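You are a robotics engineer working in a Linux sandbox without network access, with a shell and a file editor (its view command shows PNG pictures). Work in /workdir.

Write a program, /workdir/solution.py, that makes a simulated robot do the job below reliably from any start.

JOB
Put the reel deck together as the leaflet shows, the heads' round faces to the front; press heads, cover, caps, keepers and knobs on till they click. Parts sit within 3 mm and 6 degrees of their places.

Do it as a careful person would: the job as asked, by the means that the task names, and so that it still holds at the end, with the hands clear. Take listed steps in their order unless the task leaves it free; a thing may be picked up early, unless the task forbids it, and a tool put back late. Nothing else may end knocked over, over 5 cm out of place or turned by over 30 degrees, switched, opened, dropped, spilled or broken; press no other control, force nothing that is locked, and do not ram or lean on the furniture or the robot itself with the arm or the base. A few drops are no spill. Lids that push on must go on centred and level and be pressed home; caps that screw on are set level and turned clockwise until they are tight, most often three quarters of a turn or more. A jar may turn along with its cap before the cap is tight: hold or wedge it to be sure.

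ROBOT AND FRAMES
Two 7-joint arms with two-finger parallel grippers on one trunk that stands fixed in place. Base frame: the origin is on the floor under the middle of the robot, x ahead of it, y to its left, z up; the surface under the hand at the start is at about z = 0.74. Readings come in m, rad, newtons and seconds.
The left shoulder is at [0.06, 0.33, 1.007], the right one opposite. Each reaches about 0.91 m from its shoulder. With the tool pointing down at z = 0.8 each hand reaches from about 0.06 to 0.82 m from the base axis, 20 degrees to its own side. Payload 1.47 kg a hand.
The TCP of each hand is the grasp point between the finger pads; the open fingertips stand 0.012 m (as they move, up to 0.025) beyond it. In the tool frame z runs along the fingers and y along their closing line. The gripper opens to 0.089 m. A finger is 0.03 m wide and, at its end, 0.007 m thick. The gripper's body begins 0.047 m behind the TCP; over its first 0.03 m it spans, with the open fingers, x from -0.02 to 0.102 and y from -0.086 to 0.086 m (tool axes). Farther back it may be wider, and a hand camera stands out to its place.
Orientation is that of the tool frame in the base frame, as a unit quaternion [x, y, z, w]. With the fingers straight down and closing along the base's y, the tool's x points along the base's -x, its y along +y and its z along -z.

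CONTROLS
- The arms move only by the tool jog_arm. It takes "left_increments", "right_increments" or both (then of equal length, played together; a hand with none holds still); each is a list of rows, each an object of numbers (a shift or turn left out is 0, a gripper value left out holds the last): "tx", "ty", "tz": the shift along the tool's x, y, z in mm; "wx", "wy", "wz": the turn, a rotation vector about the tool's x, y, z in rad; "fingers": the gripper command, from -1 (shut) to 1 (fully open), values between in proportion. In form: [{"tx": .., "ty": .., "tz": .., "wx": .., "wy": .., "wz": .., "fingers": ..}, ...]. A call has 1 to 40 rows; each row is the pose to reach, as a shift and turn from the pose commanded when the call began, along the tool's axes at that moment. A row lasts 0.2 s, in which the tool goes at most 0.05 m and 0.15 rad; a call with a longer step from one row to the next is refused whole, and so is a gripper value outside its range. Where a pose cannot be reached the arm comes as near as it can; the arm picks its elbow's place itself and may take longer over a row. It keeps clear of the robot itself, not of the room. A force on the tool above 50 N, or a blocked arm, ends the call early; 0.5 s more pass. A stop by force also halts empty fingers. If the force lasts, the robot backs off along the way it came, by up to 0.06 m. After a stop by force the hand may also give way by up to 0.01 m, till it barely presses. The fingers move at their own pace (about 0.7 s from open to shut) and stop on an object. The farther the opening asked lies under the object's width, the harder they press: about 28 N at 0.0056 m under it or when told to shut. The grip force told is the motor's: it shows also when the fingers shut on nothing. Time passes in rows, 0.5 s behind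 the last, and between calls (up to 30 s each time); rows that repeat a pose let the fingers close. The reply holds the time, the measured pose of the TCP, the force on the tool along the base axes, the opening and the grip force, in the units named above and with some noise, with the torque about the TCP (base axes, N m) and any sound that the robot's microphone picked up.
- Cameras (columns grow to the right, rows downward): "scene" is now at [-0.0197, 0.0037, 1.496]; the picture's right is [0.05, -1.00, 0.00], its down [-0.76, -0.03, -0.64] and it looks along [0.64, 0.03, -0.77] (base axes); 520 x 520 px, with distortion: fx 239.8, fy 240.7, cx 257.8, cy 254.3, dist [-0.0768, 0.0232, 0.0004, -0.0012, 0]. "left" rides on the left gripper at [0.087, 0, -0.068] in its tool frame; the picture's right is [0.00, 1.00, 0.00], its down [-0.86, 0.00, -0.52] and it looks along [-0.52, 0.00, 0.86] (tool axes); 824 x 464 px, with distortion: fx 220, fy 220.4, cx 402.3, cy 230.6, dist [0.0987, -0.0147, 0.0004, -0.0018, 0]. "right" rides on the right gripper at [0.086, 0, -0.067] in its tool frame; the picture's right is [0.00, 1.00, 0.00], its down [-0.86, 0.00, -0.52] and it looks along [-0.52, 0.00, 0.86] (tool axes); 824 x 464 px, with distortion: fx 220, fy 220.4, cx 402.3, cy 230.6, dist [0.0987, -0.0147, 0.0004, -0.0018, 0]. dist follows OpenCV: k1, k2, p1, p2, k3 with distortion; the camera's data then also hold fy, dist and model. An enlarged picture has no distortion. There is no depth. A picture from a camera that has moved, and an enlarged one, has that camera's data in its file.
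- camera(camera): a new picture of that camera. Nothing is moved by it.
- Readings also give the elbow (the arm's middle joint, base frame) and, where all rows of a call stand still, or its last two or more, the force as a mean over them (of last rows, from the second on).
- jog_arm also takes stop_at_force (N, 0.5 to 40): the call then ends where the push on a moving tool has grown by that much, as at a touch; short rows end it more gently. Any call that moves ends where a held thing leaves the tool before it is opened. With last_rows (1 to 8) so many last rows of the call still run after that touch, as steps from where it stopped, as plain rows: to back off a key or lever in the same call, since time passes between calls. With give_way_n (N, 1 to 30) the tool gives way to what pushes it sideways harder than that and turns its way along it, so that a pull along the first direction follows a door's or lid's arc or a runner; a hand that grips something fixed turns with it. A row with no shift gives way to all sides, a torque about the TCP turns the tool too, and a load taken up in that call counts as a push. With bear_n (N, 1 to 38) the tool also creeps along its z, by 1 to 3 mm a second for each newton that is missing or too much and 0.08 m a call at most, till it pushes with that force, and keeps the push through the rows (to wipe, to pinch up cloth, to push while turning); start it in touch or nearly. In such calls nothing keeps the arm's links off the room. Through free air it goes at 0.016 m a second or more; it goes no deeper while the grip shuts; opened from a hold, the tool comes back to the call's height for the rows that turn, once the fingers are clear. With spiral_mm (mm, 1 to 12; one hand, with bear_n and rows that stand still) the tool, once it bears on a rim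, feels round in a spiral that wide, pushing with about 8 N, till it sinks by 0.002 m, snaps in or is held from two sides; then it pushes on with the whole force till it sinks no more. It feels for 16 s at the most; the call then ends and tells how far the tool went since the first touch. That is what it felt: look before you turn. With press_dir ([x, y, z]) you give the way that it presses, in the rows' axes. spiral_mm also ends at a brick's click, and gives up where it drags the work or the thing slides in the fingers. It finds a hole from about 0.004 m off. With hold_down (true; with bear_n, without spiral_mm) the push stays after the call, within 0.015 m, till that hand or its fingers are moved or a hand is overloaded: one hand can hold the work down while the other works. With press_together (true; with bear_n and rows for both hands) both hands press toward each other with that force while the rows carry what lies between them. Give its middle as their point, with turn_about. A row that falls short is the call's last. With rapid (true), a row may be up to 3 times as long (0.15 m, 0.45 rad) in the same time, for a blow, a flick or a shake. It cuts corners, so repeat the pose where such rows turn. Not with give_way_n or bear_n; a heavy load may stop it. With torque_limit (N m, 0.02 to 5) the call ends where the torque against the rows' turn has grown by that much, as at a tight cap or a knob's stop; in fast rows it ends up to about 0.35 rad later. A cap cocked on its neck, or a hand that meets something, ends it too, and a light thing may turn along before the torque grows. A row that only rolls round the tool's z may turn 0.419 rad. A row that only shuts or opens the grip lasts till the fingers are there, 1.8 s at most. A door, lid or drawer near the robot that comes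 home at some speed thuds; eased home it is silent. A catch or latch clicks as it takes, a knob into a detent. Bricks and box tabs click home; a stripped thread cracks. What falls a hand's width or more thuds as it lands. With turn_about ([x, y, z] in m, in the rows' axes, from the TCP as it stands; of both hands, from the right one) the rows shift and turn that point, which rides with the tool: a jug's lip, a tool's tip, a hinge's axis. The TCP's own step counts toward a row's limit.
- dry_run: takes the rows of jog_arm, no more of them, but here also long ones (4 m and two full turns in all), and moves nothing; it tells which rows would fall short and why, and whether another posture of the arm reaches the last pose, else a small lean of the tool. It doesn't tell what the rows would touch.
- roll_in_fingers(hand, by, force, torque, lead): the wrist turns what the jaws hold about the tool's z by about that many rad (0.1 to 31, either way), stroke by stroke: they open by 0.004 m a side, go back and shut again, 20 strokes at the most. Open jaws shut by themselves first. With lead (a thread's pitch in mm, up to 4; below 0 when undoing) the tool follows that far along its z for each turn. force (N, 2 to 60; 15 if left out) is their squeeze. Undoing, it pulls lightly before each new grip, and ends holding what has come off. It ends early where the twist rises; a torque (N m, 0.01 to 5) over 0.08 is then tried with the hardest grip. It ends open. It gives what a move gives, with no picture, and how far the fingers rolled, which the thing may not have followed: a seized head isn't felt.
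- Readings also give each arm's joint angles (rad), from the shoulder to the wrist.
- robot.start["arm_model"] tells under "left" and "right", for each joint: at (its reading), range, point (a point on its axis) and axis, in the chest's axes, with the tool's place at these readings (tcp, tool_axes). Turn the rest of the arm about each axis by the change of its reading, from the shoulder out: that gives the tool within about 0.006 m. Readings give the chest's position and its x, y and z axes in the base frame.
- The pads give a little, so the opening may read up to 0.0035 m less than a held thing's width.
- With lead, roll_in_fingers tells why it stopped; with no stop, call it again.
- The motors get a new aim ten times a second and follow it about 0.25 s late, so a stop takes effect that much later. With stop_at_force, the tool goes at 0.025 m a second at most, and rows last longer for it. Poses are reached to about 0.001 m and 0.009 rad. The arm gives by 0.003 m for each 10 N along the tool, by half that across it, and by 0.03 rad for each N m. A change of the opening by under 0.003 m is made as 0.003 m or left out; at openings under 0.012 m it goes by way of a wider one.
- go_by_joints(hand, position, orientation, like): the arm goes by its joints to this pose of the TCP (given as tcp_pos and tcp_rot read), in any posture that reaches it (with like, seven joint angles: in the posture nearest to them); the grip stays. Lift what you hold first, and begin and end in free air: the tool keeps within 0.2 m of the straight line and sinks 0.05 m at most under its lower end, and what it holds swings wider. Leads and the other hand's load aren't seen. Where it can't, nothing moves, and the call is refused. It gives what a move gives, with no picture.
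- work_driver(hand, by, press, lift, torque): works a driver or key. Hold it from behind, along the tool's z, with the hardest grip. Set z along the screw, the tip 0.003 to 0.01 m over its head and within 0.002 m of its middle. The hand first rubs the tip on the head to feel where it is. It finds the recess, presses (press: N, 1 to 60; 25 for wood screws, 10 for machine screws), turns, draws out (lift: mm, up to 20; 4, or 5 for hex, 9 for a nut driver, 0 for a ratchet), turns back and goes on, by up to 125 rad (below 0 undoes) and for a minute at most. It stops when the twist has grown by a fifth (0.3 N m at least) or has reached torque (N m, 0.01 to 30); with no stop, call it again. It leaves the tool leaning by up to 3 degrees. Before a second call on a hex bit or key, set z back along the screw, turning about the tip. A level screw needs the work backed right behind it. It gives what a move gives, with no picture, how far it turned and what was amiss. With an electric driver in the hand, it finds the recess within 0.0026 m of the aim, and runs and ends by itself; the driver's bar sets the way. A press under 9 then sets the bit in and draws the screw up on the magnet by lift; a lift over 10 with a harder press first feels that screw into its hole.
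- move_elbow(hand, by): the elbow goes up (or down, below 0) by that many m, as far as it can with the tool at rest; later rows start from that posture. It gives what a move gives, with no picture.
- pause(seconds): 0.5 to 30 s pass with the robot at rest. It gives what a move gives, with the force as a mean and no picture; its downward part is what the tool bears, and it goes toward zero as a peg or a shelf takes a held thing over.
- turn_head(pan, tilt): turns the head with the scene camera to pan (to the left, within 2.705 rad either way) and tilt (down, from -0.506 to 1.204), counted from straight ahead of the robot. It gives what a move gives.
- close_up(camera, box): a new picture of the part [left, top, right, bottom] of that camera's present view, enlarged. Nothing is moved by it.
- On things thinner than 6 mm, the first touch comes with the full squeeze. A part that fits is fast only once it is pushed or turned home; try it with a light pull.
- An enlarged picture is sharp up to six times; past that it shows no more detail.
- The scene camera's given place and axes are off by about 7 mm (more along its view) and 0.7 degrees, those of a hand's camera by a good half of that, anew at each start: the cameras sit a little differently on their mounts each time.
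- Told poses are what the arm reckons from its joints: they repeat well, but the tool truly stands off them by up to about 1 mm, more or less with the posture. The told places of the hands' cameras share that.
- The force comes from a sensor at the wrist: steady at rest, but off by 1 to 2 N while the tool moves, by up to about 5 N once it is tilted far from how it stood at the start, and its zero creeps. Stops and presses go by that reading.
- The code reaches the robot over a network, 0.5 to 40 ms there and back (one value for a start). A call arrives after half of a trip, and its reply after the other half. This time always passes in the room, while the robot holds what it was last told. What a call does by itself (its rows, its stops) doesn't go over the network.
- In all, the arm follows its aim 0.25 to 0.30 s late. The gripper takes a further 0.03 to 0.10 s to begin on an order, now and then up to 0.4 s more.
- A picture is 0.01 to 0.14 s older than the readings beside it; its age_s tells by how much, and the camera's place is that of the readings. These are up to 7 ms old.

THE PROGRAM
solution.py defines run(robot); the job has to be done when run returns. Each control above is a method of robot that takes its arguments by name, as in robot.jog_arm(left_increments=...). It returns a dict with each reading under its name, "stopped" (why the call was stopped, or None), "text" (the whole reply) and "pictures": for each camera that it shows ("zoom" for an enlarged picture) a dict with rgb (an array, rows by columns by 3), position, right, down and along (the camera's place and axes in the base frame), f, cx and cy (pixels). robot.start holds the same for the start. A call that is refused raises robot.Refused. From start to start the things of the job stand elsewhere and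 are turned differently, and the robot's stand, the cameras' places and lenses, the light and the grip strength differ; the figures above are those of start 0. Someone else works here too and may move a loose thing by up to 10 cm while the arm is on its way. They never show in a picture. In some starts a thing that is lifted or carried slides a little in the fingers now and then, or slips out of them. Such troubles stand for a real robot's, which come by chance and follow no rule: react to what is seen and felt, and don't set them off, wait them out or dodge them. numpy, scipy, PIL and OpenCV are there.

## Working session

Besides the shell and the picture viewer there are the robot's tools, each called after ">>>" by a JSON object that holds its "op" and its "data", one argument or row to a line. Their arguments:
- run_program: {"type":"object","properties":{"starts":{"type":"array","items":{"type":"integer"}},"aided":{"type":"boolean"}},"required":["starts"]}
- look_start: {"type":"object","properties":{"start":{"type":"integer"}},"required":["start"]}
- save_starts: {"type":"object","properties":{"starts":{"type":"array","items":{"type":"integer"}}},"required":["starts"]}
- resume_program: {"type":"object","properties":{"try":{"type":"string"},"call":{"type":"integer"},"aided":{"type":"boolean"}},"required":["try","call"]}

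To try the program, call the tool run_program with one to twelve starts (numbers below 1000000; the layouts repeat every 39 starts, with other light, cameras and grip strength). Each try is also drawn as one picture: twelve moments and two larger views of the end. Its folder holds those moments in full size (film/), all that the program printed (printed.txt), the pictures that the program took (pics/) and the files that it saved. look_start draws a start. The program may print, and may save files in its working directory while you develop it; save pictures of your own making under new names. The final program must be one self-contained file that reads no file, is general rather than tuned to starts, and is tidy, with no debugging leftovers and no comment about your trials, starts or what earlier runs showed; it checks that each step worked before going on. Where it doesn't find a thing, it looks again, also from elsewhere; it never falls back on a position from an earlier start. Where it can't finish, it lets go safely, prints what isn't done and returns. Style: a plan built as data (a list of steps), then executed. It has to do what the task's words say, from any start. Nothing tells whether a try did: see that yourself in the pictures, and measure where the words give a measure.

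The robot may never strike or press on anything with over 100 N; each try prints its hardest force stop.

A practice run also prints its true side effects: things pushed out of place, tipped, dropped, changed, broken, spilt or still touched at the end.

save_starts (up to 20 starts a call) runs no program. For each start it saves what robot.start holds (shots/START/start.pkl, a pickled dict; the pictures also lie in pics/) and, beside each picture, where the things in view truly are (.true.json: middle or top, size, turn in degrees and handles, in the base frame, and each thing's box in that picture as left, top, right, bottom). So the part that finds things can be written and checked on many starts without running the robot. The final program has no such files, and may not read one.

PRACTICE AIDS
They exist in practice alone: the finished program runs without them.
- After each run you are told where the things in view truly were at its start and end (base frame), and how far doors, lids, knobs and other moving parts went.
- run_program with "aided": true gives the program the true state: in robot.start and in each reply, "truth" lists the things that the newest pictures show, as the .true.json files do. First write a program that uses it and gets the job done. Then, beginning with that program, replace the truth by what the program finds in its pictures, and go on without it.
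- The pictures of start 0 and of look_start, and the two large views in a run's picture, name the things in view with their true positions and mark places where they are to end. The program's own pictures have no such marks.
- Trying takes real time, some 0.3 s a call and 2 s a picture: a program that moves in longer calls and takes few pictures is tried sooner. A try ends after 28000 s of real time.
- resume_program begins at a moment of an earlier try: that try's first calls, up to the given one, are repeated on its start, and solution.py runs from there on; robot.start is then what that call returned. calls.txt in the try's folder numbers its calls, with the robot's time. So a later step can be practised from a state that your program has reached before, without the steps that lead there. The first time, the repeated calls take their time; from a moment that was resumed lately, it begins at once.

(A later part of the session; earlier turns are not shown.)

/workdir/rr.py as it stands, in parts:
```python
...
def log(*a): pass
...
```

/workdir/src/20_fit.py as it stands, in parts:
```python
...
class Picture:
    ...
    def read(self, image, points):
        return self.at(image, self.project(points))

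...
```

```bash
cd /workdir; cat src/30_parts.py src/40_arm.py
```

```text
# ---------------------------------------------------------------- the kit and the deck

TABLE, TRAY, DECK_TOP = 740., 749., 795.

# width and zone: across and along the part where it is gripped.
Part = namedtuple('Part', 'name shape height width zone round clicks')


def head(name, paint):
    outline = [(9, -10), (9, 10), (-3, 10), (-7.55, 5.75), (-9, 0), (-7.55, -5.75), (-3, -10)]
    shape = Shape(prism(oblong(7.4, 11.5), 0, 8.1, 'brass'), prism(outline, 8.1, 23.2, 'metal'),
                  prism(outline, 23.2, 28, paint))
    return Part(name, shape, 28, 20, (8, 28), False, True)


def reel(name, paint):
    shape = Shape(turned([(0, 0), (63.4, 0), (63.4, 0.9), (50, 0.9)], paint),
                  turned([(0, 10.1), (63.4, 10.1), (63.4, 11), (46, 11), (22, 11)], f'any any {paint} any'),
                  turned([(22, 11), (16.9, 11), (16.9, 22.7), (16.5, 23), (4.2, 23), (0, 23)], 'any hub hub hub black'))
    return Part(name, shape, 23, 34, (11, 23), True, False)


ERASE, RECORD, PLAY = head('erase head', 'black'), head('record head', 'red'), head('play head', 'blue')
FULL, EMPTY = reel('full reel', 'brass'), reel('empty reel', 'metal')
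COVER = Part('head cover', Shape(prism(oblong(30.6, 139.8), 13, 21.7, 'green', 4), *[
    turned([(0, 0), (3.2, 0), (6.4, 0), (6.4, 13), (0, 13)], 'black green green green', (0, y)) for y in (-62, 62)]),
    22, 32, (13, 22), False, True)
PINCH = Part('pinch roller', Shape(turned(
    [(0, 0), (3.2, 0), (6.6, 0), (13.4, 0), (14, 0.6), (14, 13.4), (13.4, 14), (6.6, 14), (3.2, 14), (0, 14)],
    'black brass black black black black black brass black')), 14, 28, (1, 13), True, False)
GUIDE = Part('guide roller', Shape(turned(
    [(0, 0), (3.2, 0), (10.5, 0), (11, 0.5), (11, 2), (9.4, 3.3), (9.4, 10.7), (11, 12), (11, 13.5), (10.5, 14),
     (3.2, 14), (0, 14)], 'black ' + 'metal ' * 9 + 'black')), 14, 22, (1, 13), True, False)
CAP = Part('roller cap', Shape(turned(
    [(0, 0), (3.2, 0), (7.5, 0), (7.5, 7.9), (7.05, 11.6), (6.15, 12.5), (0, 12.5)], 'any' + ' white' * 5)),
    12.5, 15, (0, 10), True, True)
PLATTER = Part('reel platter', Shape(turned(
    [(0, 0), (4.2, 0), (25.4, 0), (26, 0.6), (26, 10.2), (25.3, 11), (24.6, 11), (24.6, 12), (4.2, 12), (0, 12)],
    'any metal metal metal metal metal black black any')), 12, 52, (1, 10), True, False)
KEEPER = Part('reel keeper', Shape(turned(
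    [(0, 0), (4.2, 0), (11, 0), (11, 11.9), (9.1, 17.8), (8, 19), (0, 19)], 'any' + ' orange' * 5)),
    19, 22, (0, 13), True, True)
KNOB = Part('black knob', Shape(turned(
    [(0, 0), (3.2, 0), (11.5, 0), (11.5, 10.6), (10.7, 17.5), (9.5, 18.8), (8.55, 19), (0, 19)],
    'black ' * 6 + 'metal')), 19, 23, (0, 13), True, True)
KIT = (ERASE, RECORD, PLAY, COVER, PINCH, GUIDE, CAP, PLATTER, FULL, EMPTY, KEEPER, KNOB)
HEAD_FLATS = (0, 47, 90, 180, 270, 313)
HEADS, REELS, REVERSIBLE = (ERASE, RECORD, PLAY), (FULL, EMPTY), (PINCH, GUIDE)


def post(at, radius, height, base, base_height, paint):
    nose = 0.35 * radius
    return [turned([(0, 0), (base, 0), (base, base_height), (0, base_height)], paint, at),
            turned([(0, base_height), (radius, base_height), (radius, height - nose), (radius - nose, height),
                    (0, height)], 'metal', at)]


def bare_deck():
    """The deck about the middle of its plate; x runs to its back and y to its left."""
    solids = [prism(oblong(215, 292.7), 0, 0, 'white', 4), *post((-82, -88), 3, 35, 6, 12, 'brass'),
              turned([(0, 0), (3, 0), (3, 25.4), (2.4, 26), (0, 26)], 'metal', (-63, -88))]
    for y, paint in ((36, 'black'), (0, 'red'), (-36, 'blue')):
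        solids += [prism(oblong(5.85, 20.75, (-73.5, y)), 0, 0, paint),
                   prism(oblong(17.7, 20.7, (-57, y)), 0, 8.7, 'black'),
                   prism(oblong(8.8, 12.75, (-57, y)), 8.7, 8.7, 'any')]
    for side, knob in ((1, 124), (-1, -129)):
        solids += [*post((43, 75 * side), 4, 50, 9, 2, 'brass'), *post((-44, 124 * side), 3, 35, 6, 12, 'brass'),
                   *post((-57, 62 * side), 3, 30, 6, 18, 'metal'),
                   turned([(0, 3), (3, 3), (3, 14), (2, 15), (0, 15)], 'metal', (-89, knob))]
    return Shape(*solids)


DECK = bare_deck()
LEAFLET = Shape(prism(oblong(306, 408, (153, 0)), -1, 0, 'white', 16))
CASE = Shape(prism(oblong(220, 300), TABLE - DECK_TOP, -1.5, 'green', 8), prism(oblong(215, 292.7), -1.5, 0, 'white', 8))

# seat: where the part's foot ends, on the deck; entry: the height at which it meets its pin or socket.
Step = namedtuple('Step', 'part seat entry')
PLAN = [
    Step(ERASE, (-57, 36, 0.7), 8.7), Step(RECORD, (-57, 0, 0.7), 8.7), Step(PLAY, (-57, -36, 0.7), 8.7),
    Step(COVER, (-57, 0, 19.4), 30),
    Step(PINCH, (-82, -88, 12.3), 35), Step(GUIDE, (-44, 124, 12.3), 35), Step(GUIDE, (-44, -124, 12.3), 35),
    Step(CAP, (-82, -88, 26.8), 35), Step(CAP, (-44, 124, 26.8), 35), Step(CAP, (-44, -124, 26.8), 35),
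    Step(PLATTER, (43, 75, 1.8), 50), Step(PLATTER, (43, -75, 1.8), 50),
    Step(FULL, (43, 75, 14), 50), Step(EMPTY, (43, -75, 14), 50),
    Step(KEEPER, (43, 75, 38), 50), Step(KEEPER, (43, -75, 38), 50),
    Step(KNOB, (-89, 124, 3.2), 15), Step(KNOB, (-89, -129, 3.2), 15),
]


# ---------------------------------------------------------------- the robot

def fingertip(width):
    """How far the fingertips stand beyond the TCP at an opening."""
    return np.sqrt(55 ** 2 - (width / 2 - 8.9) ** 2) - 30


def fingers(width):
    tip = fingertip(width)
    return Shape(*[solid for side in (1, -1) for solid in (
        prism(oblong(30.6, 6.6, (0, side * (width / 2 + 3.3))), tip - 40, tip, 'black', 3),
        prism(oblong(18, 6, (0, side * (width / 2 + 9.3))), tip - 40, tip - 8.5, 'black', 3))])


class Chain:
    """Forward and inverse kinematics of one arm, for many poses at once."""
    LEVER = 300.

    def __init__(self, model, chest):
        self.at = np.array(model['at'])
        self.low, self.high = np.array(model['range']).T
        self.point = apply(chest, 1000 * np.array(model['point']))
        self.axis = unit(np.array(model['axis'])) @ chest[:3, :3].T
        self.tcp = apply(chest, 1000 * np.array(model['tcp']))
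        self.frame = chest[:3, :3] @ Rotation.from_matrix(np.array(model['tool_axes']).T).as_matrix()
        self.cross = np.array([np.cross(np.eye(3), a) for a in self.axis])

    def forward(self, q):
        """The tool's poses, and the joints' places and axes."""
        R, t = np.tile(np.eye(3), (len(q), 1, 1)), np.zeros((len(q), 3))
        points, axes = np.zeros((2, len(q), 7, 3))
        for j, K in enumerate(self.cross):
            points[:, j], axes[:, j] = R @ self.point[j] + t, R @ self.axis[j]
            a = (q[:, j] - self.at[j])[:, None, None]
            R = R @ (np.eye(3) + np.sin(a) * K + (1 - np.cos(a)) * (K @ K))
            t = points[:, j] - R @ self.point[j]
        T = np.tile(np.eye(4), (len(q), 1, 1))
        T[:, :3, :3], T[:, :3, 3] = R @ self.frame, R @ self.tcp + t
        return T, points, axes

    def error(self, goals, T):
        twist = Rotation.from_matrix(goals[:, :3, :3] @ T[:, :3, :3].transpose(0, 2, 1))
        return np.c_[(goals - T)[:, :3, 3] / self.LEVER, twist.as_rotvec()]

    def refine(self, goals, q, steps=30):
        """Joint angles near q that reach the goals, and by how much they miss them."""
        q = np.array(np.broadcast_to(q, (len(goals), 7)))
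        for i in range(steps):
            T, points, axes = self.forward(q)
            J = np.concatenate([np.cross(axes, T[:, None, :3, 3] - points) / self.LEVER, axes], 2)
            pull = -q * [0, 0, 0.25, 0, 0.04, 0, 0]
            pull += 0.5 * (np.maximum(self.low + 0.3 - q, 0) - np.maximum(q - self.high + 0.3, 0))
            pull *= i < steps - 5
            rest = self.error(goals, T) - (pull[:, None] @ J)[:, 0]
            dq = pull + (J @ np.linalg.solve(J.transpose(0, 2, 1) @ J + 3e-3 * np.eye(6), rest[..., None]))[..., 0]
            dq /= np.maximum(1, np.abs(dq).max(1, keepdims=True) / 0.4)
            q = np.clip(q + dq, self.low + 0.03, self.high - 0.03)
        return q, self.LEVER * np.linalg.norm(self.error(goals, self.forward(q)[0]), axis=1)

    def strain(self, q, miss):
        """How awkward a posture is: a stretched or swung elbow, a joint near its stop, a straight wrist."""
        room, swung, bent = np.minimum(q - self.low, self.high - q).min(1), np.abs(q[:, 2]), q[:, 3]
        cost = 0.6 * swung + 0.15 * np.abs(q[:, 4]) + 2 * np.maximum(0.35 - np.abs(q[:, 5]), 0)
        cost += 4 * np.maximum(0.45 - room, 0) + 3 * np.maximum(1 - bent, 0)
        cost += 15 * (np.maximum(0.15 - room, 0) + np.maximum(0.65 - bent, 0) + np.maximum(swung - 1.1, 0))
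        return np.where((miss < 0.5) & (bent > 0.45), cost, np.inf)

    def solve(self, goals):
        """The easiest posture for each goal, and its strain (infinite when out of reach)."""
        goals = np.reshape(goals, (-1, 4, 4))
        wrist = goals[:, :3, 3] - 150 * goals[:, :3, 2] - self.point[0]
        found = []
        for bend in (1.1, -0.5):
            q = np.tile([0, 0.3, 0, 1.7, 0, bend, 0], (len(goals), 1))
            q[:, 0] = np.arctan2(wrist[:, 1], wrist[:, 0]) * np.sign(self.axis[0, 2])
            T, _, axes = self.forward(q)
            a, b = T[:, :3, 2], goals[:, :3, 2]
            x = T[:, :3, 0] - (a + b) * ((T[:, :3, 0] * b).sum(1) / (1.001 + (a * b).sum(1)))[:, None]
            roll = np.arctan2((np.cross(x, goals[:, :3, 0]) * b).sum(1), (x * goals[:, :3, 0]).sum(1))
            q[:, 6] = roll * np.sign((axes[:, 6] * a).sum(1))
            q, miss = self.refine(goals, q)
            found.append((q, self.strain(q, miss)))
        (first, one), (second, other) = found
        return np.where((one <= other)[:, None], first, second), np.minimum(one, other)


class Camera:
    """Takes enlarged pictures; `fix` is the camera's true pose in its told one."""

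    def __init__(self, rig, name):
        self.rig, self.name, self.fix, self.calibrated = rig, name, np.eye(4), False
        self.lens = rig.robot.start['pictures'].get(name) or rig.robot.camera(camera=name)['pictures'][name]
        self.size = np.array(self.lens['rgb'].shape[1::-1])
        self.white = (200, 200, 200)

    @staticmethod
    def told(shot):
        T = shift(*1000 * np.array(shot['position']))
        T[:3, :3] = Rotation.from_matrix(np.c_[shot['right'], shot['down'], shot['along']]).as_matrix()
        return T

    def take(self, told, points):
        """A picture just wide enough for the points, from a camera told to be at a pose."""
        lens, local = self.lens, apply(inv(told @ self.fix), points)
        local[:, 2] = np.maximum(local[:, 2], 0.4 * np.linalg.norm(local[:, :2], axis=1))
        K = np.array([[lens['f'], 0, lens['cx']], [0, lens.get('fy', lens['f']), lens['cy']], [0, 0, 1]])
        uv = cv2.projectPoints(local, np.zeros(3), np.zeros(3), K, np.array(lens.get('dist', [0] * 5), float))[0][:, 0]
        uv = np.clip(uv, 0, self.size)
        half = self.size / 2 * np.clip((np.ptp(uv, axis=0) / self.size).max(), 1 / 6, 0.9)
        middle = np.clip((uv.min(0) + uv.max(0)) / 2, half, self.size - half)
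        box = [int(round(v)) for v in (*middle - half, *middle + half)]
        shot = self.rig.call('close_up', camera=self.name, box=box)['pictures']['zoom']
        picture = Picture(shot['rgb'], shot['f'], (shot['cx'], shot['cy']), self.told(shot) @ self.fix, self.white)
        picture.told, picture.camera = self.told(shot), self
        return picture


class Setback(Exception):
    """Something didn't go as planned."""


class Arm:
    """One arm with its gripper and its camera; `deck` is where this arm finds the deck."""
    GIVE = 0.63

    def __init__(self, rig, side):
        self.rig, self.side, self.sign = rig, side, 1 if side == 'left' else -1
        chest = shift(*1000 * np.array(rig.state['chest position']))
        chest[:3, :3] = np.array(rig.state['chest axes']).T
        self.chain = Chain(rig.state['arm_model'][side], chest)
        self.camera = Camera(rig, side)
        self.mount = inv(self.pose) @ Camera.told(self.camera.lens)
        self.home, self.aim, self.deck = placed(tool(0), [300, 550 * self.sign, 1050]), self.pose, None

    def reading(self, name):
        return np.array(self.rig.state[f'{self.side}_{name}'], float)

    @property
    def pose(self):
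        T = shift(*1000 * self.reading('tcp_pos'))
        T[:3, :3] = Rotation.from_quat(self.reading('tcp_rot')).as_matrix()
        return T

    @property
    def joints(self):
        return self.reading('joint angles')

    @property
    def width(self):
        return 1000 * float(self.reading('width'))

    @property
    def parked(self):
        return apart(self.pose, self.home)[0] < 20

    def ease(self, goals, relief):
        """The strain of each goal; infinite where the arm gets there only just, or with its wrist too low."""
        q, strain = self.chain.solve(goals)
        wrist = self.chain.forward(q)[1][:, 5, None] + around((0, 0, 0), 60)
        return np.where((strain < 2.5) & (wrist[..., 2] > relief.at(wrist)).all(1), strain, np.inf)

    def is_at(self, goal, tolerance=1.5):
        return max(apart(self.pose, goal)) < tolerance

    def command(self, control, goal, **arguments):
        """Orders a move and keeps track of the pose commanded; tells why the move was stopped, if it was."""
        stopped = self.rig.call(control, **arguments)['stopped']
        self.aim = goal if self.is_at(goal, 3) and not stopped else self.pose
        return stopped

    def jog(self, *path, step=45., rest=0, width=None, **options):
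        """Moves straight from pose to pose; tells whether a force stopped it."""
        poses = [self.aim]
        for goal in path:
            far, turned_by = apart(poses[-1], goal)
            poses += between(poses[-1], goal, int(max(1, np.ceil(far / step), np.ceil(turned_by / 7.5))))
        poses = (poses[1:] or poses) + poses[-1:] * rest
        for some in np.array_split(poses, 1 + len(poses) // (40 if options else 23)):
            rows = [dict(zip(('tx', 'ty', 'tz', 'wx', 'wy', 'wz'), np.r_[T[:3, 3], np.radians(turn_of(T))].tolist()))
                    for T in inv(self.aim) @ some]
            if width is not None:
                rows[0]['fingers'] = float(np.clip(width / 44.45 - 1, -1, 1))
            stopped = self.command('jog_arm', some[-1], **{f'{self.side}_increments': rows}, **options)
            if stopped and not options:
                raise Setback(stopped)
            if stopped:
                return True
        return False

    def reach(self, goal):
        """Moves to a pose, and corrects till it is reached closely."""
        for _ in range(3):
            self.jog(goal, rest=1)
            if self.is_at(goal, 0.9):
                return
            self.aim = self.pose
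        if not self.is_at(goal, 2.5):
            raise Setback(f'the {self.side} hand does not get to its place')

    def feel_to(self, goal, force, step=1.5):
        """Moves slowly to a pose; tells whether it touched something on the way."""
        start, way = self.aim, unit((goal - self.aim)[:3, 3])
        touched = self.jog(goal, step=step, rest=1, stop_at_force=force)
        if touched:
            self.aim = shift(*way * (way @ (self.pose - start)[:3, 3])) @ start
        return touched

    def press(self, force, **options):
        """Bears straight down. The arm gives under the load, so that the pose commanded stays below the true one."""
        if not self.jog(rest=4, bear_n=force, press_dir=(-self.aim[2, :3]).tolist(), **options):
            self.aim = shift(z=-self.GIVE * max(self.reading('force')[2], 0)) @ self.pose

    def swing_to(self, joints, legs=1):
        """Goes by the joints to a posture; in more and shorter legs where the robot finds no way."""
        for posture in np.linspace(self.joints, joints, legs + 1)[1:]:
            goal = self.chain.forward(posture[None])[0][0]
            try:
                stopped = self.command('go_by_joints', goal, hand=self.side, like=posture.tolist(),
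                                       position=(goal[:3, 3] / 1000).tolist(),
                                       orientation=Rotation.from_matrix(goal[:3, :3]).as_quat().tolist())
            except Setback:
                if legs > 3:
                    raise
                return self.swing_to(joints, legs + 1)
            if stopped:
                raise Setback(stopped)

    def look(self, points):
        self.jog()
        picture = self.camera.take(self.pose @ self.mount, points)
        picture.hand = picture.told @ inv(self.mount)
        picture.hidden_by = picture.own = [(fingers(self.width), picture.hand)]
        return picture

    def facing(self, point, distance, axes):
        """The tool's pose with these axes from which its camera sees a point well clear of the fingers."""
        eye = self.mount @ self.camera.fix @ turn(x=10) @ shift(z=distance)
        return placed(axes, point - axes[:3, :3] @ eye[:3, 3])


class Rig:
    """The robot, with its latest readings and the number of clicks that it has heard."""

    def __init__(self, robot):
        self.robot, self.state, self.clicks = robot, dict(robot.start), 0
        self.arms = [Arm(self, side) for side in ('left', 'right')]
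        self.scene = Camera(self, 'scene')

    def call(self, control, **arguments):
        try:
            reply = getattr(self.robot, control)(**arguments)
        except self.robot.Refused as refusal:
            raise Setback(f'{control} was refused: {refusal}') from refusal
        self.state.update(reply)
        self.clicks += any(line.startswith('heard') and ('snap' in line or 'click' in line)
                           for line in reply['text'].splitlines())
        return reply
```

```bash
cd /workdir; cat src/60_plan.py; cat dig.py; cat seg.py; cat pp.py
```

```text
# ---------------------------------------------------------------- planning how to hold and move a part

GAP = 3.

# hold: the tool in the part's frame; start, end: the part's poses; lift: how far over its end it is let go.
Move = namedtuple('Move', 'arm hold opening start end lift mounts')


def box_points(low, high):
    x, y, z = (np.linspace(a, b, 2 + int((b - a) / 14)) for a, b in zip(low, high))
    points = np.stack(np.meshgrid(x, y, z), -1).reshape(-1, 3)
    return points[((points == low) | (points == high)).any(1)]


@cache
def hand_points(width, gap=GAP):
    """Points on the fingers, as they close in on something that wide, and on the rest of the hand."""
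    tip, side = fingertip(width), width / 2 + gap
    knuckle = 50 + 0.81 * side

    def plate(half, end, ys):
        rim = [(x, end) for x in np.linspace(-half, half, 9)] + [(x, end - d) for x in (half, -half) for d in range(4, 40, 4)]
        return [(x, y, z) for x, z in rim for y in ys]

    finger = plate(15.3, tip, (side - gap + 1, side + 2.5, side + 6.6)) + plate(9, tip - 8.5, (side + 9.5, side + 12.3))
    finger += [(x, side + 12 + t * (knuckle - side - 12), tip - 22 - t * (tip + 16))
               for x in (-9, 0, 9) for t in np.linspace(0, 1, 12)]
    body = [box_points((-25, -knuckle, -70), (33, knuckle, -46)), box_points((33, -13, -97), (105, 13, -63)),
            box_points((-57, -20, -118), (-30, 20, -79))]
    body += [[(45 * np.cos(a), 45 * np.sin(a), z) for a in np.arange(10) * np.pi / 5] for z in range(-240, -80, 30)]
    return np.r_[finger, np.multiply(finger, (1, -1, 1))], np.concatenate(body)


def span(part, pose):
    """The middle and the width of a part's grip zone along y."""
    low, high = part.zone
    endwise = abs(pose[1, 2]) > 0.7
    y = apply(pose, [point for point in part.shape.point if endwise or low < point[2] - 0.5 < high])[:, 1]
    return (y.max() + y.min()) / 2, np.ptp(y)


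@cache
def holds(part, bevels):
    """The ways to hold a part: the tool's poses in its frame, their tilts, and how weak each hold is."""
    tip, (low, high), found = fingertip(part.width), part.zone, []
    flats = {0: (0,)} if part.round else {90: (-12, 0, 12)}
    if part in HEADS:
        flats = {0: (-3, 9), 180: (3, -9), **{yaw: (0,) for yaw in (90, 270) + (47, 133, 227, 313) * bevels}}
    for yaw, across in flats.items():
        contact = apply(turn(z=yaw), [(u, 0, z) for u in across for z in np.arange(low, high + 0.1, 0.5)])
        for tilt in range(-30, 31, 10) if part.shape.radius > 40 else range(-180, 180, 10):
            axes = placed(tool(yaw, tilt), UP * (low + high) / 2)
            axes = axes @ shift(y=span(part, inv(axes))[0])
            x, _, z = apply(inv(axes), contact).T
            for side in (0,) if part is COVER else (0, 4, -4, 8, -8, 11, -11, 14, -14):
                for depth in np.arange(-6, min(12.5, z.max() + 4), 1.5):
                    covered = contact[(np.abs(x - side) < 14.3) & (z < depth - 1)]
                    pose = axes @ shift(side, 0, depth - tip)
                    length = np.ptp(covered[:, 2]) if len(covered) else 0
                    corners = apply(pose, [(15.3, 0, tip), (-15.3, 0, tip)])
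                    if length >= 3.5 and (part not in REELS or corners[:, 2].min() > 13):
                        found.append((pose, tilt, 7 / length + 0.03 * abs(side) + 0.15 * (yaw % 180 > 0) + (yaw % 90 > 0)))
    return tuple(map(np.array, zip(*found)))


@cache
def end_holds(part):
    """The ways to hold a small part that lies by its two ends, in the same form."""
    ways = product([0] if part.round else range(0, 360, 15), (90, -90), (0, 8, -8), (2, 4, 6))
    found = [(shift(z=part.height / 2) @ turn(z=spin) @ turn(x=side) @ shift(x, 0, depth - fingertip(part.height)),
              0, 2 / depth + 0.03 * abs(x)) for spin, side, x, depth in ways]
    return tuple(map(np.array, zip(*found)))


def likenesses(part):
    """The turns after which a part looks and fits the same."""
    spins = [turn(z=a) for a in range(0, 360, 15 if part.round else 180 if part is COVER else 360)]
    flips = [shift(z=part.height) @ turn(x=180) @ spin for spin in spins if part in REVERSIBLE]
    return np.array(spins + flips)


class Planner:
    """Chooses arm, hold and way for a loose part, by way of stops on the table where it has to be turned over."""
    STOP = 3.

    def __init__(self, bench, arms, thing, shake=0., gap=GAP, endwise=False):
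        part = thing.part
        self.bench, self.arms, self.thing, self.part, self.shake, self.gap = bench, arms, thing, part, shake, gap
        self.holds, self.tilts, self.weakness = end_holds(part) if endwise else holds(part, bool(thing.on_bevel))
        self.width = part.height if endwise else part.width + 3 * thing.on_bevel
        self.relief = bench.relief(but=thing)
        self.tight, self.soft, self.wide = (self.relief.grown(margin) for margin in (1.5, 5, 11))

    def strains(self, hands):
        """For each arm, how hard it is to bring the hand to each pose."""
        if not len(hands):
            return np.zeros((len(self.arms), 0))
        keys = np.rint(np.c_[hands[:, :3, 3] / 30, hands[:, :3, 0] * 9, hands[:, :3, 2] * 9])
        _, first, which = np.unique(keys, axis=0, return_index=True, return_inverse=True)
        return np.array([arm.ease(hands[first], self.wide)[which.ravel()] for arm in self.arms])

    def costs(self, poses, slack=0.):
        """The cost of each hold at each pose of the part, by arm, and the lift (up to slack) that clears the hand."""
        finger, body = hand_points(self.width, self.gap)
        upward = np.einsum('pk,hkj->phj', poses[:, 2, :3], self.holds[:, :3, :3])
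        i, h = np.nonzero((upward[..., 2] < -0.45) & (np.abs(upward[..., 1]) < (0.05 if slack else 0.55)))
        hands, need = poses[i] @ self.holds[h], np.zeros(len(i))
        for relief, points, margin in ((self.tight, finger[:27:8], 1), (self.wide, body, 5), (self.tight, finger, 1)):
            need = np.maximum(need, margin - relief.under(hands, points))
            i, h, hands, need = (values[need <= slack] for values in (i, h, hands, need))
        hands[:, 2, 3] += need
        cramped = (np.clip(2 - self.soft.under(hands, finger), 0, 4) * 0.35
                   + np.clip(20 - self.wide.under(hands, body), 0, 15) * 0.05)
        askew = 0.4 * (1 + hands[:, 2, 2]) + 4 * np.abs(hands[:, 2, 1])
        cost, lift = np.full((len(self.arms), len(poses), len(self.holds)), np.inf), np.zeros(upward.shape[:2])
        whim = self.shake * (np.random.rand(len(poses))[i] + np.random.rand(36)[self.tilts[h] // 10])
        cost[:, i, h], lift[i, h] = cramped + askew + 0.3 * need + whim + self.strains(hands), need
        return cost, lift

    def room(self):
        """For each spot of flat and free ground, how far it is to the nearest step, thing or table edge."""
        bench = self.bench
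        flat = (self.relief.z == bench.ground.z) & (bench.ground.grown(3).z == bench.ground.z)
        flat &= level_patch(330, 960, bench.middle - [35, 0, 0])
        return Relief(cv2.distanceTransform(np.uint8(flat), cv2.DIST_L2, 5) * Relief.CELL)

    def free_spots(self, room):
        """Roomy spots on flat ground: one before the deck, and one on the part's side of it."""
        middle, flat = self.bench.middle[1], room.z > 0
        points = room.points(flat, 0)
        points[:, 2] = self.bench.ground.z[flat]
        return [points[np.argmax(np.minimum(room.z[flat], 70) - 0.1 * np.abs(points[:, 1] - y) - 0.02 * points[:, 0])]
                for y in (middle, middle + 300 * np.sign(self.thing.middle[1] - middle))]

    def stops(self):
        """Poses in which the part may rest at a stop, which of them are alike, and the ways to leave it in each."""
        part, room, resting, leaving = self.part, self.room(), [], []
        ways, fallen = [np.eye(4)], part in HEADS and self.thing.tilt > 45
        if part.round or fallen:
            ways += [turn(y=90), turn(y=-90)]
        if fallen and abs(self.thing.pose[2, 1]) > 0.42:
            flat = min(HEAD_FLATS, key=lambda a: angle(turn(z=-a)[:3, 0], self.thing.pose[2, :3]))
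            ways.append(turn(y=-90) @ turn(z=flat))
        for spot, way, a in product(self.free_spots(room), ways, range(0, 360, 30)):
            pose = set_on(part, turn(z=a) @ way, spot)
            risk = part.round and way[2, 2] < 0.5 and spot[2] < TRAY
            if room.at(apply(pose, part.shape.skin)).min() < 3:
                risk = np.inf
            for short in (0, 10, -10, 20, -20) if part.round and part.width < 30 else (0,):
                end = set_on(part, turn(z=a) @ turn(y=short) @ way, spot)
                leaving.append((end, len(resting), risk + 0.04 * abs(short)))
            resting.append(pose)
        resting = np.array(resting)
        keys = np.rint(np.c_[resting[:, :3, 3], resting[:, :3, 2] * 20, resting[:, :3, 0] * 20 * (not part.round)])
        return resting, np.unique(keys, axis=0, return_inverse=True)[1].ravel(), tuple(map(np.array, zip(*leaving)))

    def picks(self):
        """The part's present pose under each of its likenesses, and the cost of each hold at these."""
        start = self.thing.pose
        starts = (start @ turn(z=heading(start[2, :3])) if self.part.round else start) @ likenesses(self.part)
        return starts, self.costs(starts)[0] + self.weakness + [[[0.8 * arm.parked]] for arm in self.arms]

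    def cheapest(self, starts, pick, ends, onward, lift, seats):
        """The cheapest move from one of the starts to one of the ends, of which so many are seats; or None."""
        total = pick.min(1) + onward.min(1)
        a, h = np.unravel_index(total.argmin(), total.shape)
        end = onward[a, :, h].argmin()
        if np.isfinite(total[a, h]):
            return Move(self.arms[a], self.holds[h], self.width + 2 * self.gap, starts[pick[a, :, h].argmin()],
                        ends[end], lift[end, h], end < seats)

    def aside(self):
        """The best move that only takes the part out of the way, or None."""
        ends, _, risk = self.stops()[2]
        leave, lift = self.costs(ends, 0.2)
        return self.cheapest(*self.picks(), ends, leave + (risk + 2 - 2 * ends[:, 2, 2])[:, None], lift, 0)

    def best(self, step):
        """The best next move for a step, or None."""
        part, (starts, pick) = self.part, self.picks()
        seats = self.bench.deck @ shift(*step.seat) @ likenesses(part)
        ends = seats
        put, lift = self.costs(seats, 0. if part.clicks else min(step.entry - step.seat[2] - part.height / 2, 14.))
        onward = mount = put + 0.015 * np.abs(self.tilts) + 0.25 * np.maximum(np.abs(self.tilts - 5) - 30, 0)
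        doubt = 0 if self.thing.tilt < 1 else self.STOP * (0.5 if part.round and part.width > 30 else 2)
        if (pick.min(1) + mount.min(1)).min() + doubt > 2 * self.STOP:
            resting, alike, (leaving, target, risk) = self.stops()
            again = self.costs(resting)[0] + self.weakness
            leave, raised = self.costs(leaving, 4. if part.round else 0.2)
            ends, lift = np.r_[seats, leaving], np.r_[lift, raised]
            for _ in range(2):
                rest = (again + onward.min(1)[:, None]).min((0, 2))
                rest = np.array([rest[alike == kind].min() for kind in alike])
                onward = np.concatenate([mount, leave + (self.STOP + risk + rest[target])[:, None]], 1)
        onward[:, :len(seats)] += doubt
        return self.cheapest(starts, pick, ends, onward, lift, len(seats))
import sys,re
def dig(f):
    out=[];line=''
    for l in open(f):
        l=l.rstrip('\n')
        if l.startswith('====='): out.append(line); line=' '.join(l.split()[1:3])[:9]+':'
        elif l.startswith('plan'):
            m=re.match(r'plan (\w)\w+ \(.* (y\S+ t\S+)\) -> \(.* (y\S+ t\S+)\).* (\w+)$',l); line+=' P%s[%s>%s]%s'%(m[1],m[2].split()[1],m[3].split()[1],'' if m[4]=='True' else 'stop')
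        elif l.startswith('SETBACK'): line+=' !!'+re.sub(r'stopped.*?: ','',l[8:])[:48]+'!!'
        elif l.startswith('load'): line+=' L'+l.split()[1][1:4]+(' SLID' if 'SLID' in l else '')
        elif l.startswith('seat'): line+='/'+l.split()[-1][1:]
        elif l.startswith('proud'): line+=' pr%s'%l.split()[1]
        elif l.startswith('pressed'): line+=' ps%s'%l.split()[1]
        elif l.startswith('   #'):
            if 'heard' in l: line+=' <'+l.split('heard:')[1].split('|')[0].strip()[:12]+'>'
            if 'out of reach' in l: line+=' OOR'
        elif l.startswith('foot'): line+=' f%.1f'%eval(l[5:])[2]
        elif l.startswith('spiralled'): line+=' SP%s'%str([round(v,1) for v in eval(l[10:])]).replace(' ','')
        elif 'REFUSED' in l: line+=' ref'
        elif l.startswith('survey'): line+=' S'
        elif l.startswith('carry') and float(l.split()[-1])>6: line+=' nocarry'
    out.append(line); return out
for d in sys.argv[1:]:
    print('##',d); print('\n'.join(dig(d+'/log.txt')))
import sys,re
# seg.py run step [maxlines]
L=open(f'runs/{sys.argv[1]}/log.txt').read().split('=====')[int(sys.argv[2])].split('\n'); n=int(sys.argv[3]) if len(sys.argv)>3 else 60; k=int(sys.argv[4]) if len(sys.argv)>4 else 0
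out=[]
for l in L:
    if l.startswith('      ') or 'pic scene' in l: continue
    l=re.sub(r' q \[.*?\]','',l); l=l.replace(', ',',').replace('   #','#').replace('the commanded pose is now the measured one','')
    out.append(l[:230])
print('\n'.join(out[k:k+n]))
# pp.py run step keys [scale] : pictures preceding log lines with these keys
import sys,re,glob,cv2,numpy as np
run,step,keys=sys.argv[1],[int(x) for x in sys.argv[2].split(',')],tuple(sys.argv[3].split(',')); sc=float(sys.argv[4]) if len(sys.argv)>4 else .45
pick=[int(x) for x in sys.argv[5].split(',')] if len(sys.argv)>5 else None
L=open(f'runs/{run}/log.txt').read().split('\n'); fs=sorted(glob.glob(f'runs/{run}/pics/*_zoom.png'),key=lambda f:int(f.split('/')[-1].split('_')[0]))
k=-1;st=0;ims=[];n=-1
for l in L:
    if re.match(r'   #\d+ pic',l): k+=1
    if l.startswith('====='): st+=1
    if st in step and l.startswith(keys):
        n+=1
        if pick and n not in pick: continue
        im=cv2.resize(np.clip(cv2.imread(fs[k])[::-1,::-1]*1.25,0,255).astype(np.uint8),None,fx=sc,fy=sc,interpolation=cv2.INTER_AREA); cv2.putText(im,'%d '%n+l[:30],(3,14),0,.45,(0,255,0),1); ims.append(im); print(n,fs[k].split('/')[-1],end='; ')
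cols=max(1,int(1500//ims[0].shape[1])); ims=ims[:cols*4]
h=max(i.shape[0] for i in ims); w=max(i.shape[1] for i in ims); M=np.zeros((h*((len(ims)+cols-1)//cols),w*min(cols,len(ims)),3),np.uint8)
for k,i in enumerate(ims): M[k//cols*h:k//cols*h+i.shape[0],k%cols*w:k%cols*w+i.shape[1]]=i
cv2.imwrite('v/a.png',M)
```

```bash
cd /workdir; cp -r src dev/src_before21; grep -h "on pin" runs/*/log.txt | head -20; (time python t29.py roller_cap guide_roller erase_head) 2>&1 | head -50
```

```text
on pin 0.03 [-0.22, -0.0, 8.03]
on pin 0.04 [0.03, 0.01, 0.01]
on pin 0.86 [-0.02, 0.01, 5.77]
on pin 0.86 [0.21, -0.2, 5.71]
on pin 0.03 [-0.04, 0.0, 8.02]
on pin 0.08 [-0.0, -0.01, 7.0]
on pin 0.00 [-0.22, 0.18, 48.0]
on pin 0.00 [0.03, 0.0, 10.0]
on pin 0.25 [-0.18, 0.02, 34.99]
on pin 0.11 [0.0, -0.0, 5.0]
roller cap
   0.84,0.71/179 hit0.00 -> 1: 0.84,0.73/179 z1 TRUE t180
   0.84,0.69/179 hit0.00 -> 1: 0.84,0.70/179 z1 TRUE t180
   0.75,0.42/2 hit0.00 -> 1: 0.75,0.42/3 z-1 TRUE t0
   0.69,0.25/1 hit0.00 -> 1: 0.69,0.29/1 z-1 TRUE t0
   0.65,0.18/90 hit0.00 -> 1: 0.67,0.30/88 z0 [100, 136]
   0.61,0.16/90 hit0.00 -> 1: 0.59,0.22/88 z-0 [-39, -4]
   0.56,0.23/84 hit0.00 -> 1: 0.56,0.21/83 z0 [-11, -93]
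   0.55,0.22/92 hit0.00 -> 1: 0.53,0.34/90 z-0 [-24, -19]
   0.51,0.19/94 hit0.00 -> 1: 0.46,0.38/80 z-1 [-81, -6]
   0.53,0.13/28 hit0.00 -> 1: 0.52,0.13/28 z0 [-88, -128]
   0.50,0.17/87 hit0.00 -> 1: 0.49,0.17/85 z-0 [-39, -6]
guide roller
   0.80,0.44/2 hit0.00 -> 1: 0.78,0.50/1 z-3 TRUE t0
   0.78,0.34/2 hit0.00 -> 1: 0.79,0.44/6 z-3 TRUE t0
   0.73,0.34/1 hit0.00 -> 1: 0.72,0.39/5 z-3 TRUE t0
   0.59,0.15/87 hit0.00 -> 2: 0.42,0.10/85 z-2 [102, 117]
   0.55,0.20/88 hit0.00 -> 2: 0.51,0.15/88 z1 [-41, -4]
   0.54,0.17/88 hit0.00 -> 2: 0.34,0.09/87 z-1 [102, -6]
   0.53,0.17/87 hit0.00 -> 2: 0.29,0.09/88 z-0 [102, 14]
   0.50,0.15/87 hit0.00 -> 2: 0.46,0.15/89 z-3 [-78, 37]
   0.51,0.11/88 hit0.00 -> 2: 0.43,0.09/87 z-0 [-25, -19]
   0.49,0.14/87 hit0.00 -> 2: 0.34,0.08/89 z-0 [1, -91]
   0.48,0.12/88 hit0.00 -> 2: 0.46,0.10/89 z-1 [-41, 1]
erase head
   0.88,0.66/3 hit0.00 -> 2: 0.91,0.74/3 z-1 TRUE t0
   0.65,0.66/2 hit0.00 -> 2: 0.31,0.20/2 z1 [-36, 110]
   0.72,0.37/2 hit0.07 -> 1: 0.72,0.39/2 z-1 [-57, 7]
   0.70,0.31/2 hit0.06 -> 1: 0.69,0.41/2 z-1 [-55, -6]
   0.68,0.26/1 hit0.07 -> 1: 0.70,0.29/3 z-0 [-57, -42]
   0.66,0.27/2 hit0.09 -> 1: 0.71,0.32/2 z-0 [-57, 39]
   0.50,0.21/0 hit0.00 -> 2: 0.23,0.08/0 z-2 [-115, 10]
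   0.44,0.29/87 hit0.00 -> 1: 0.44,0.30/87 z0 [97, 41]
   0.43,0.30/87 hit0.00 -> 1: 0.43,0.29/87 z0 [97, 10]
   0.42,0.25/89 hit0.12 -> 1: 0.45,0.25/86 z0 [-58, 57]
   0.40,0.17/91 hit0.07 -> 1: 0.45,0.26/95 z-2 [-44, 134]

real	0m42.026s
user	0m41.696s
sys	0m0.512s
```

```bash
cd /workdir; cat off.py | head -70; cat rr.py; python - <<'E'
import re,glob,collections
S=collections.defaultdict(list)
for f in glob.glob('runs/01[5-9]*/log.txt'):
    L=open(f).read().split('=====')[0]
    for m in re.finditer(r'^      (\w+ \w+) (\d\.\d\d) t(\d+)',L,re.M): S[m[1]].append(float(m[2]))
for k,v in S.items(): print(k,len(v),sorted(v)[:7],max(v))
E
```

```text
import glob,pickle,json,sys
exec(''.join(open(f).read() for f in sorted(glob.glob('/workdir/src/[0-9]*.py'))))
np.set_printoptions(precision=2,suppress=True,linewidth=170)
def told(p):
    T=np.eye(4); T[:3,:3]=Rotation.from_matrix(np.c_[p['right'],p['down'],p['along']]).as_matrix(); T[:3,3]=np.array(p['position'])*1000; return T
def corr(x): return shift(*x[:3])@turn(*x[3:6])
def pic(p,x=np.zeros(6)):
    q=Picture(np.ascontiguousarray(p['rgb']),p['f'],(p['cx'],p['cy']),told(p)@corr(x)); q.told=told(p); q.raw=p; return q
def loadj(d):
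    out=[]
    for f in sorted(glob.glob(d+'/pics/*_zoom.json')):
        p=json.load(open(f)); p['rgb']=cv2.imread(f[:-4]+'png')[:,:,::-1]; out.append(p)
    return out
def draw(p,items,s=1,gain=1.3,col=(0,255,0),crop=None):
    im=cv2.resize(np.clip(p.rgb*gain,0,255).astype(np.uint8),None,fx=s,fy=s,interpolation=cv2.INTER_CUBIC if s>=1 else cv2.INTER_AREA)
    for sh,T in items:
        i,uv,n=p.outline(sh,T)
        for u in (uv+.5)*s-.5: cv2.circle(im,tuple(np.round(u*8).astype(int)),7,col,-1,cv2.LINE_AA,3)
    if crop is not None:
        c,w,h=crop; u=(p.project(c)*s); im=cv2.getRectSubPix(im,(w,h),(float(round(u[0]))+.5*(w%2==0),float(round(u[1]))+.5*(h%2==0)))
    return im[::-1,::-1]
def sheet(ims,cols,name='v/a.png'):
    h=max(i.shape[0] for i in ims); w=max(i.shape[1] for i in ims); M=np.zeros((h*((len(ims)+cols-1)//cols),w*cols,3),np.uint8)
    for k,i in enumerate(ims): M[k//cols*h:k//cols*h+i.shape[0],k%cols*w:k%cols*w+i.shape[1]]=i
    cv2.imwrite(name,M[:,:,::-1])
def dimfit(build,d,free,groups,reaches,gsig,vsig=(.3,.3,.3,.12,.12,.12),dsig=3.):
    """groups: list of [pose, pictures]; refines dims, group poses and per-view camera offsets"""
    d=dict(d); views=[(gi,p) for gi,(T,ps) in enumerate(groups) for p in ps]
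    base=[p.pose.copy() for _,p in views]; T0=[g[0] for g in groups]
    nd,ng,nv=len(free),len(groups),len(views); d0=np.array([d[k] for k in free],float)+1e-3
    x=np.zeros(nd+6*ng+6*nv); sig=np.r_[[dsig]*nd,np.tile(gsig,ng),np.tile(vsig,nv)]
    for reach in reaches:
        for k,v in zip(free,d0+x[:nd]): d[k]=v
        S=build(d); dP=[]
        for k in free:
            for e in (1e-4,-1e-4):
                S2=build(dict(d,**{k:d[k]+e}))
                if len(S2.point)==len(S.point): break
            dP.append((S2.point-S.point)/e)
        Js,Ms,Ws=[],[],[]
        for vi,(gi,p) in enumerate(views):
            a,b=nd+6*gi,nd+6*ng+6*vi
            T=moved(T0[gi],x[a:a+6]); p.pose=moved(base[vi],x[b:b+6]); groups[gi][0]=T
            i,uv,n=p.outline(S,T)
            if len(i)<5: continue
            sc=p.f/np.linalg.norm(apply(T,S.point[i]).mean(0)-p.pose[:3,3])
            off,cl=p.nearest_edges(uv,n,max(1.5,reach*sc)); goal=uv+off[:,None]*n
            f=lambda P,T,C:((p.pixels(apply(inv(C)@T,P))-goal)*n).sum(1)/sc
            m=f(S.point[i],T,p.pose); J=np.zeros((len(i),len(x)),np.float32)
            for k in range(nd): J[:,k]=(f(S.point[i]+.01*dP[k][i],T,p.pose)-m)/.01
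            for k,e in enumerate(np.eye(6)*.01):
                J[:,a+k]=(f(S.point[i],moved(T,e),p.pose)-m)/.01; J[:,b+k]=(f(S.point[i],T,moved(p.pose,e))-m)/.01
            Js.append(J);Ms.append(m);Ws.append(cl)
        J,m,cl=np.concatenate(Js).astype(float),np.concatenate(Ms),np.concatenate(Ws); st=np.zeros(len(x))
        for wd in (.7*reach,.4*reach,.3*reach):
            w=cl/(1+((m+J@st)/wd)**2)**2/(3*wd)**2
            st=-np.linalg.solve(J.T@(w[:,None]*J)+np.diag(sig**-2.),J.T@(w*m)+x/sig**2)
        x=x+st
    print('support',np.mean(cl*np.exp(-((m+J@st)/reach)**2)).round(3),{k:round(float(d[k]),2) for k in free})
    return d,x[nd+6*ng:].reshape(-1,6)
STARTS=[1,2,4,5,9,12,13,15,17,20,22,23]
def data(s):
    D=pickle.load(open(f'/workdir/runs/010_start{s}/data.pkl','rb')); V=[]
    for v in D['views']:
        p=Picture(cv2.imdecode(v['png'],1),v['f'],v['centre'],v['told'].copy()); p.__dict__.update({k:v[k] for k in v if k not in('png','centre')})
        if v['hand'] is not None: p.own=[(fingers(v['width']),v['hand'])]; p.hidden_by=list(p.own)
        V.append(p)
    return V,D['things']
def caldata(s):
    V,th=data(s); C=pickle.load(open('/workdir/cal10.pkl','rb'))[s]
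# helpers: pictures of a run with calibration from its log
exec(open('off.py').read())
import re,time
def log(*a): pass
def runpics(run):
    L=open(f'runs/{run}/log.txt').read().split('\n'); fs=sorted(glob.glob(f'runs/{run}/pics/*_zoom.png'),key=lambda f:int(f.split('/')[-1].split('_')[0]))
    out=[]; k=-1; st=0; fix={}; hand={}; wid={}
    for i,l in enumerate(L):
        if l.startswith('====='): st+=1
        m=re.match(r'cal (\w+) (\[.*?\])',l) or re.match(r'(scene) (\[.*?\])',l)
        if m and m[1] not in fix: fix[m[1]]=moved(np.eye(4),np.array(eval(m[2])))
        m=re.match(r'   #\d+ [\d.]+ \w+ (\w) .* w([\d.]+) q',l)
        if m: wid[m[1]]=float(m[2])
        m=re.match(r'   #\d+ pic (\w+)',l)
        if m:
            k+=1; out.append(dict(file=fs[k],cam=m[1],step=st,next=L[i+1],after=L[i+1:i+40],width=wid.get(m[1][0])))
    return out,fix,L
MOUNT={}
def getpic(d,fix,white=None,start=None):
    p=json.load(open(d['file'][:-3]+'json')); p['rgb']=cv2.imread(d['file'])[:,:,::-1]; q=pic(p); q.pose=q.told@fix[d['cam']]
    if d['cam']!='scene':
        if (start,d['cam']) not in MOUNT: MOUNT[start,d['cam']]=[a for a in Rig(FakeRobot(start)).arms if a.side==d['cam']][0].mount
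        q.hand=q.told@inv(MOUNT[start,d['cam']]); q.own=[(fingers(d['width']),q.hand)]; q.hidden_by=list(q.own)
    if white is not None: q.white=np.float32(white)
    return q
def deck0(L):
    x=np.array(eval(re.match(r'survey (\[.*?\])',[l for l in L if l.startswith('survey')][0])[1])); return shift(*x[:3])@turn(*x[3:])
def turn_pose(v): return shift(*v[:3])@turn(*v[3:])
def hand_pics(run):
    st=int(run.split('start')[1]); P,fix,L=runpics(run)
    dl=[np.array(eval(l[5:])) for l in L if l.startswith('deck [')]
    D={s:turn_pose(x) for s,x in zip(('left','right'),dl)}
    cal=[getpic(d,fix,start=st%39) for d in P if d['step']==0 and d['cam']!='scene']
    W={'left':plate_colour(cal[:5],D['left']),'right':plate_colour(cal[5:10],D['right'])}
    return P,D,lambda d:getpic(d,fix,W[d['cam']],st%39)
reel platter 38 [0.8, 0.83, 0.86, 0.86, 0.86, 0.86, 0.86] 0.9
empty reel 19 [0.73, 0.75, 0.76, 0.76, 0.76, 0.77, 0.77] 0.8
full reel 19 [0.48, 0.5, 0.6, 0.62, 0.65, 0.65, 0.65] 0.75
head cover 19 [0.56, 0.59, 0.62, 0.63, 0.64, 0.64, 0.66] 0.8
roller cap 57 [0.63, 0.64, 0.64, 0.64, 0.68, 0.69, 0.72] 0.91
pinch roller 19 [0.72, 0.75, 0.75, 0.75, 0.79, 0.79, 0.81] 0.87
reel keeper 38 [0.78, 0.79, 0.79, 0.79, 0.79, 0.79, 0.79] 0.86
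guide roller 38 [0.61, 0.63, 0.67, 0.68, 0.79, 0.8, 0.8] 0.88
black knob 38 [0.57, 0.57, 0.63, 0.65, 0.66, 0.72, 0.72] 0.84
erase head 19 [0.63, 0.65, 0.66, 0.67, 0.67, 0.68, 0.68] 0.77
play head 19 [0.65, 0.65, 0.67, 0.67, 0.67, 0.67, 0.68] 0.72
record head 19 [0.54, 0.55, 0.55, 0.56, 0.59, 0.59, 0.59] 0.7
```

```bash
cd /workdir; grep -E "^      roller cap|^study" runs/019_start20/log.txt | tail -32 | cut -c1-90; grep -h "^study" runs/01[5-9]*/log.txt | awk '{print $2}' | sort -n | head -30 | tr '\n' ' '
```

```text
      roller cap 0.53 t86 [546. 132. 803.]
study 0.85 177.51 [668.29, 479.86, 746.12] [-2.4, -2.65, -0.14] [] TRUE[-0.3, 0.1, -0.1] t
study 0.76 97.09 [565.0, 296.17, 757.52] [-5.03, -0.57, 0.15] [] TRUE[0.0, 0.8, -1.5] t86
      roller cap 0.79 t31 [603. 255. 758.] 
      roller cap 0.54 t86 [546. 132. 803.]
study 0.77 90.32 [602.66, 254.08, 754.98] [-0.76, -1.33, -3.08] [] TRUE[0.3, -0.1, 1.0] t9
study 0.77 2.33 [572.22, 298.87, 757.25] [0.48, 0.49, 1.27] [] TRUE[-0.2, -0.9, -1.2] t90
      roller cap 0.62 t29 [572. 302. 758.] 
      roller cap 0.52 t86 [546. 132. 803.]
study 0.54 89.52 [550.69, 131.24, 796.21] [4.28, -0.96, -6.68] [] TRUE[82.3, -119.2, 5.8] 
      roller cap 0.62 t28 [572. 302. 758.] 
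      roller cap 0.52 t88 [547. 133. 803.]
study 0.53 90.76 [550.82, 130.96, 796.38] [4.22, -1.55, -6.33] [] TRUE[82.2, -119.0, 5.6] 
      roller cap 0.62 t28 [572. 302. 758.] 
      roller cap 0.53 t86 [546. 132. 803.]
study 0.78 89.94 [571.68, 298.19, 755.79] [-0.65, -3.59, -2.44] [] TRUE[0.3, 0.8, 0.2] t90
study 0.88 3.31 [478.18, 6.37, 746.94] [-0.55, 3.09, -2.05] [] TRUE[-0.2, -0.4, -0.9] t0
study 0.47 91.99 [550.44, 130.81, 796.64] [4.03, -1.46, -6.24] [] TRUE[54.6, -13.8, 31.4] 
      roller cap 0.45 t94 [ 863. -232.  747.]
study 0.57 81.12 [859.77, -226.15, 747.41] [-3.42, 5.38, 0.42] [] TRUE[-283.8, 130.1, 80.6
      roller cap 0.46 t94 [ 863. -232.  747.]
study 0.50 91.30 [858.66, -226.05, 747.03] [-4.47, 5.48, 0.02] [] TRUE[-282.7, 130.0, 81.0
      roller cap 0.46 t94 [ 863. -232.  747.]
study 0.49 91.02 [858.61, -226.14, 747.79] [-4.51, 5.49, 0.76] [] TRUE[-282.6, 130.1, 80.2
      roller cap 0.50 t88 [ 919. -241.  748.]
study 0.56 81.55 [859.52, -226.06, 748.12] [-59.62, 15.19, 0.43] [] TRUE[-283.5, 130.1, 79
      roller cap 0.45 t88 [ 919. -241.  748.]
study 0.50 91.16 [858.68, -226.39, 747.44] [-60.47, 14.87, -0.22] [] TRUE[-282.7, 130.4, 8
      roller cap 0.44 t87 [736. 141. 803.]
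study 0.47 89.64 [747.07, 140.24, 795.86] [10.81, -0.29, -6.96] [] TRUE[-142.1, -23.2, 32.
      roller cap 0.48 t88 [ 917. -241.  748.]
study 0.56 81.18 [859.47, -225.98, 747.89] [-57.31, 14.87, 0.23] [] TRUE[-283.5, 130.0, 80
0.30 0.33 0.36 0.47 0.47 0.47 0.48 0.49 0.50 0.50 0.52 0.52 0.52 0.53 0.54 0.56 0.56 0.57 0.57 0.57 0.57 0.58 0.58 0.59 0.59 0.59 0.59 0.59 0.59 0.60 
```

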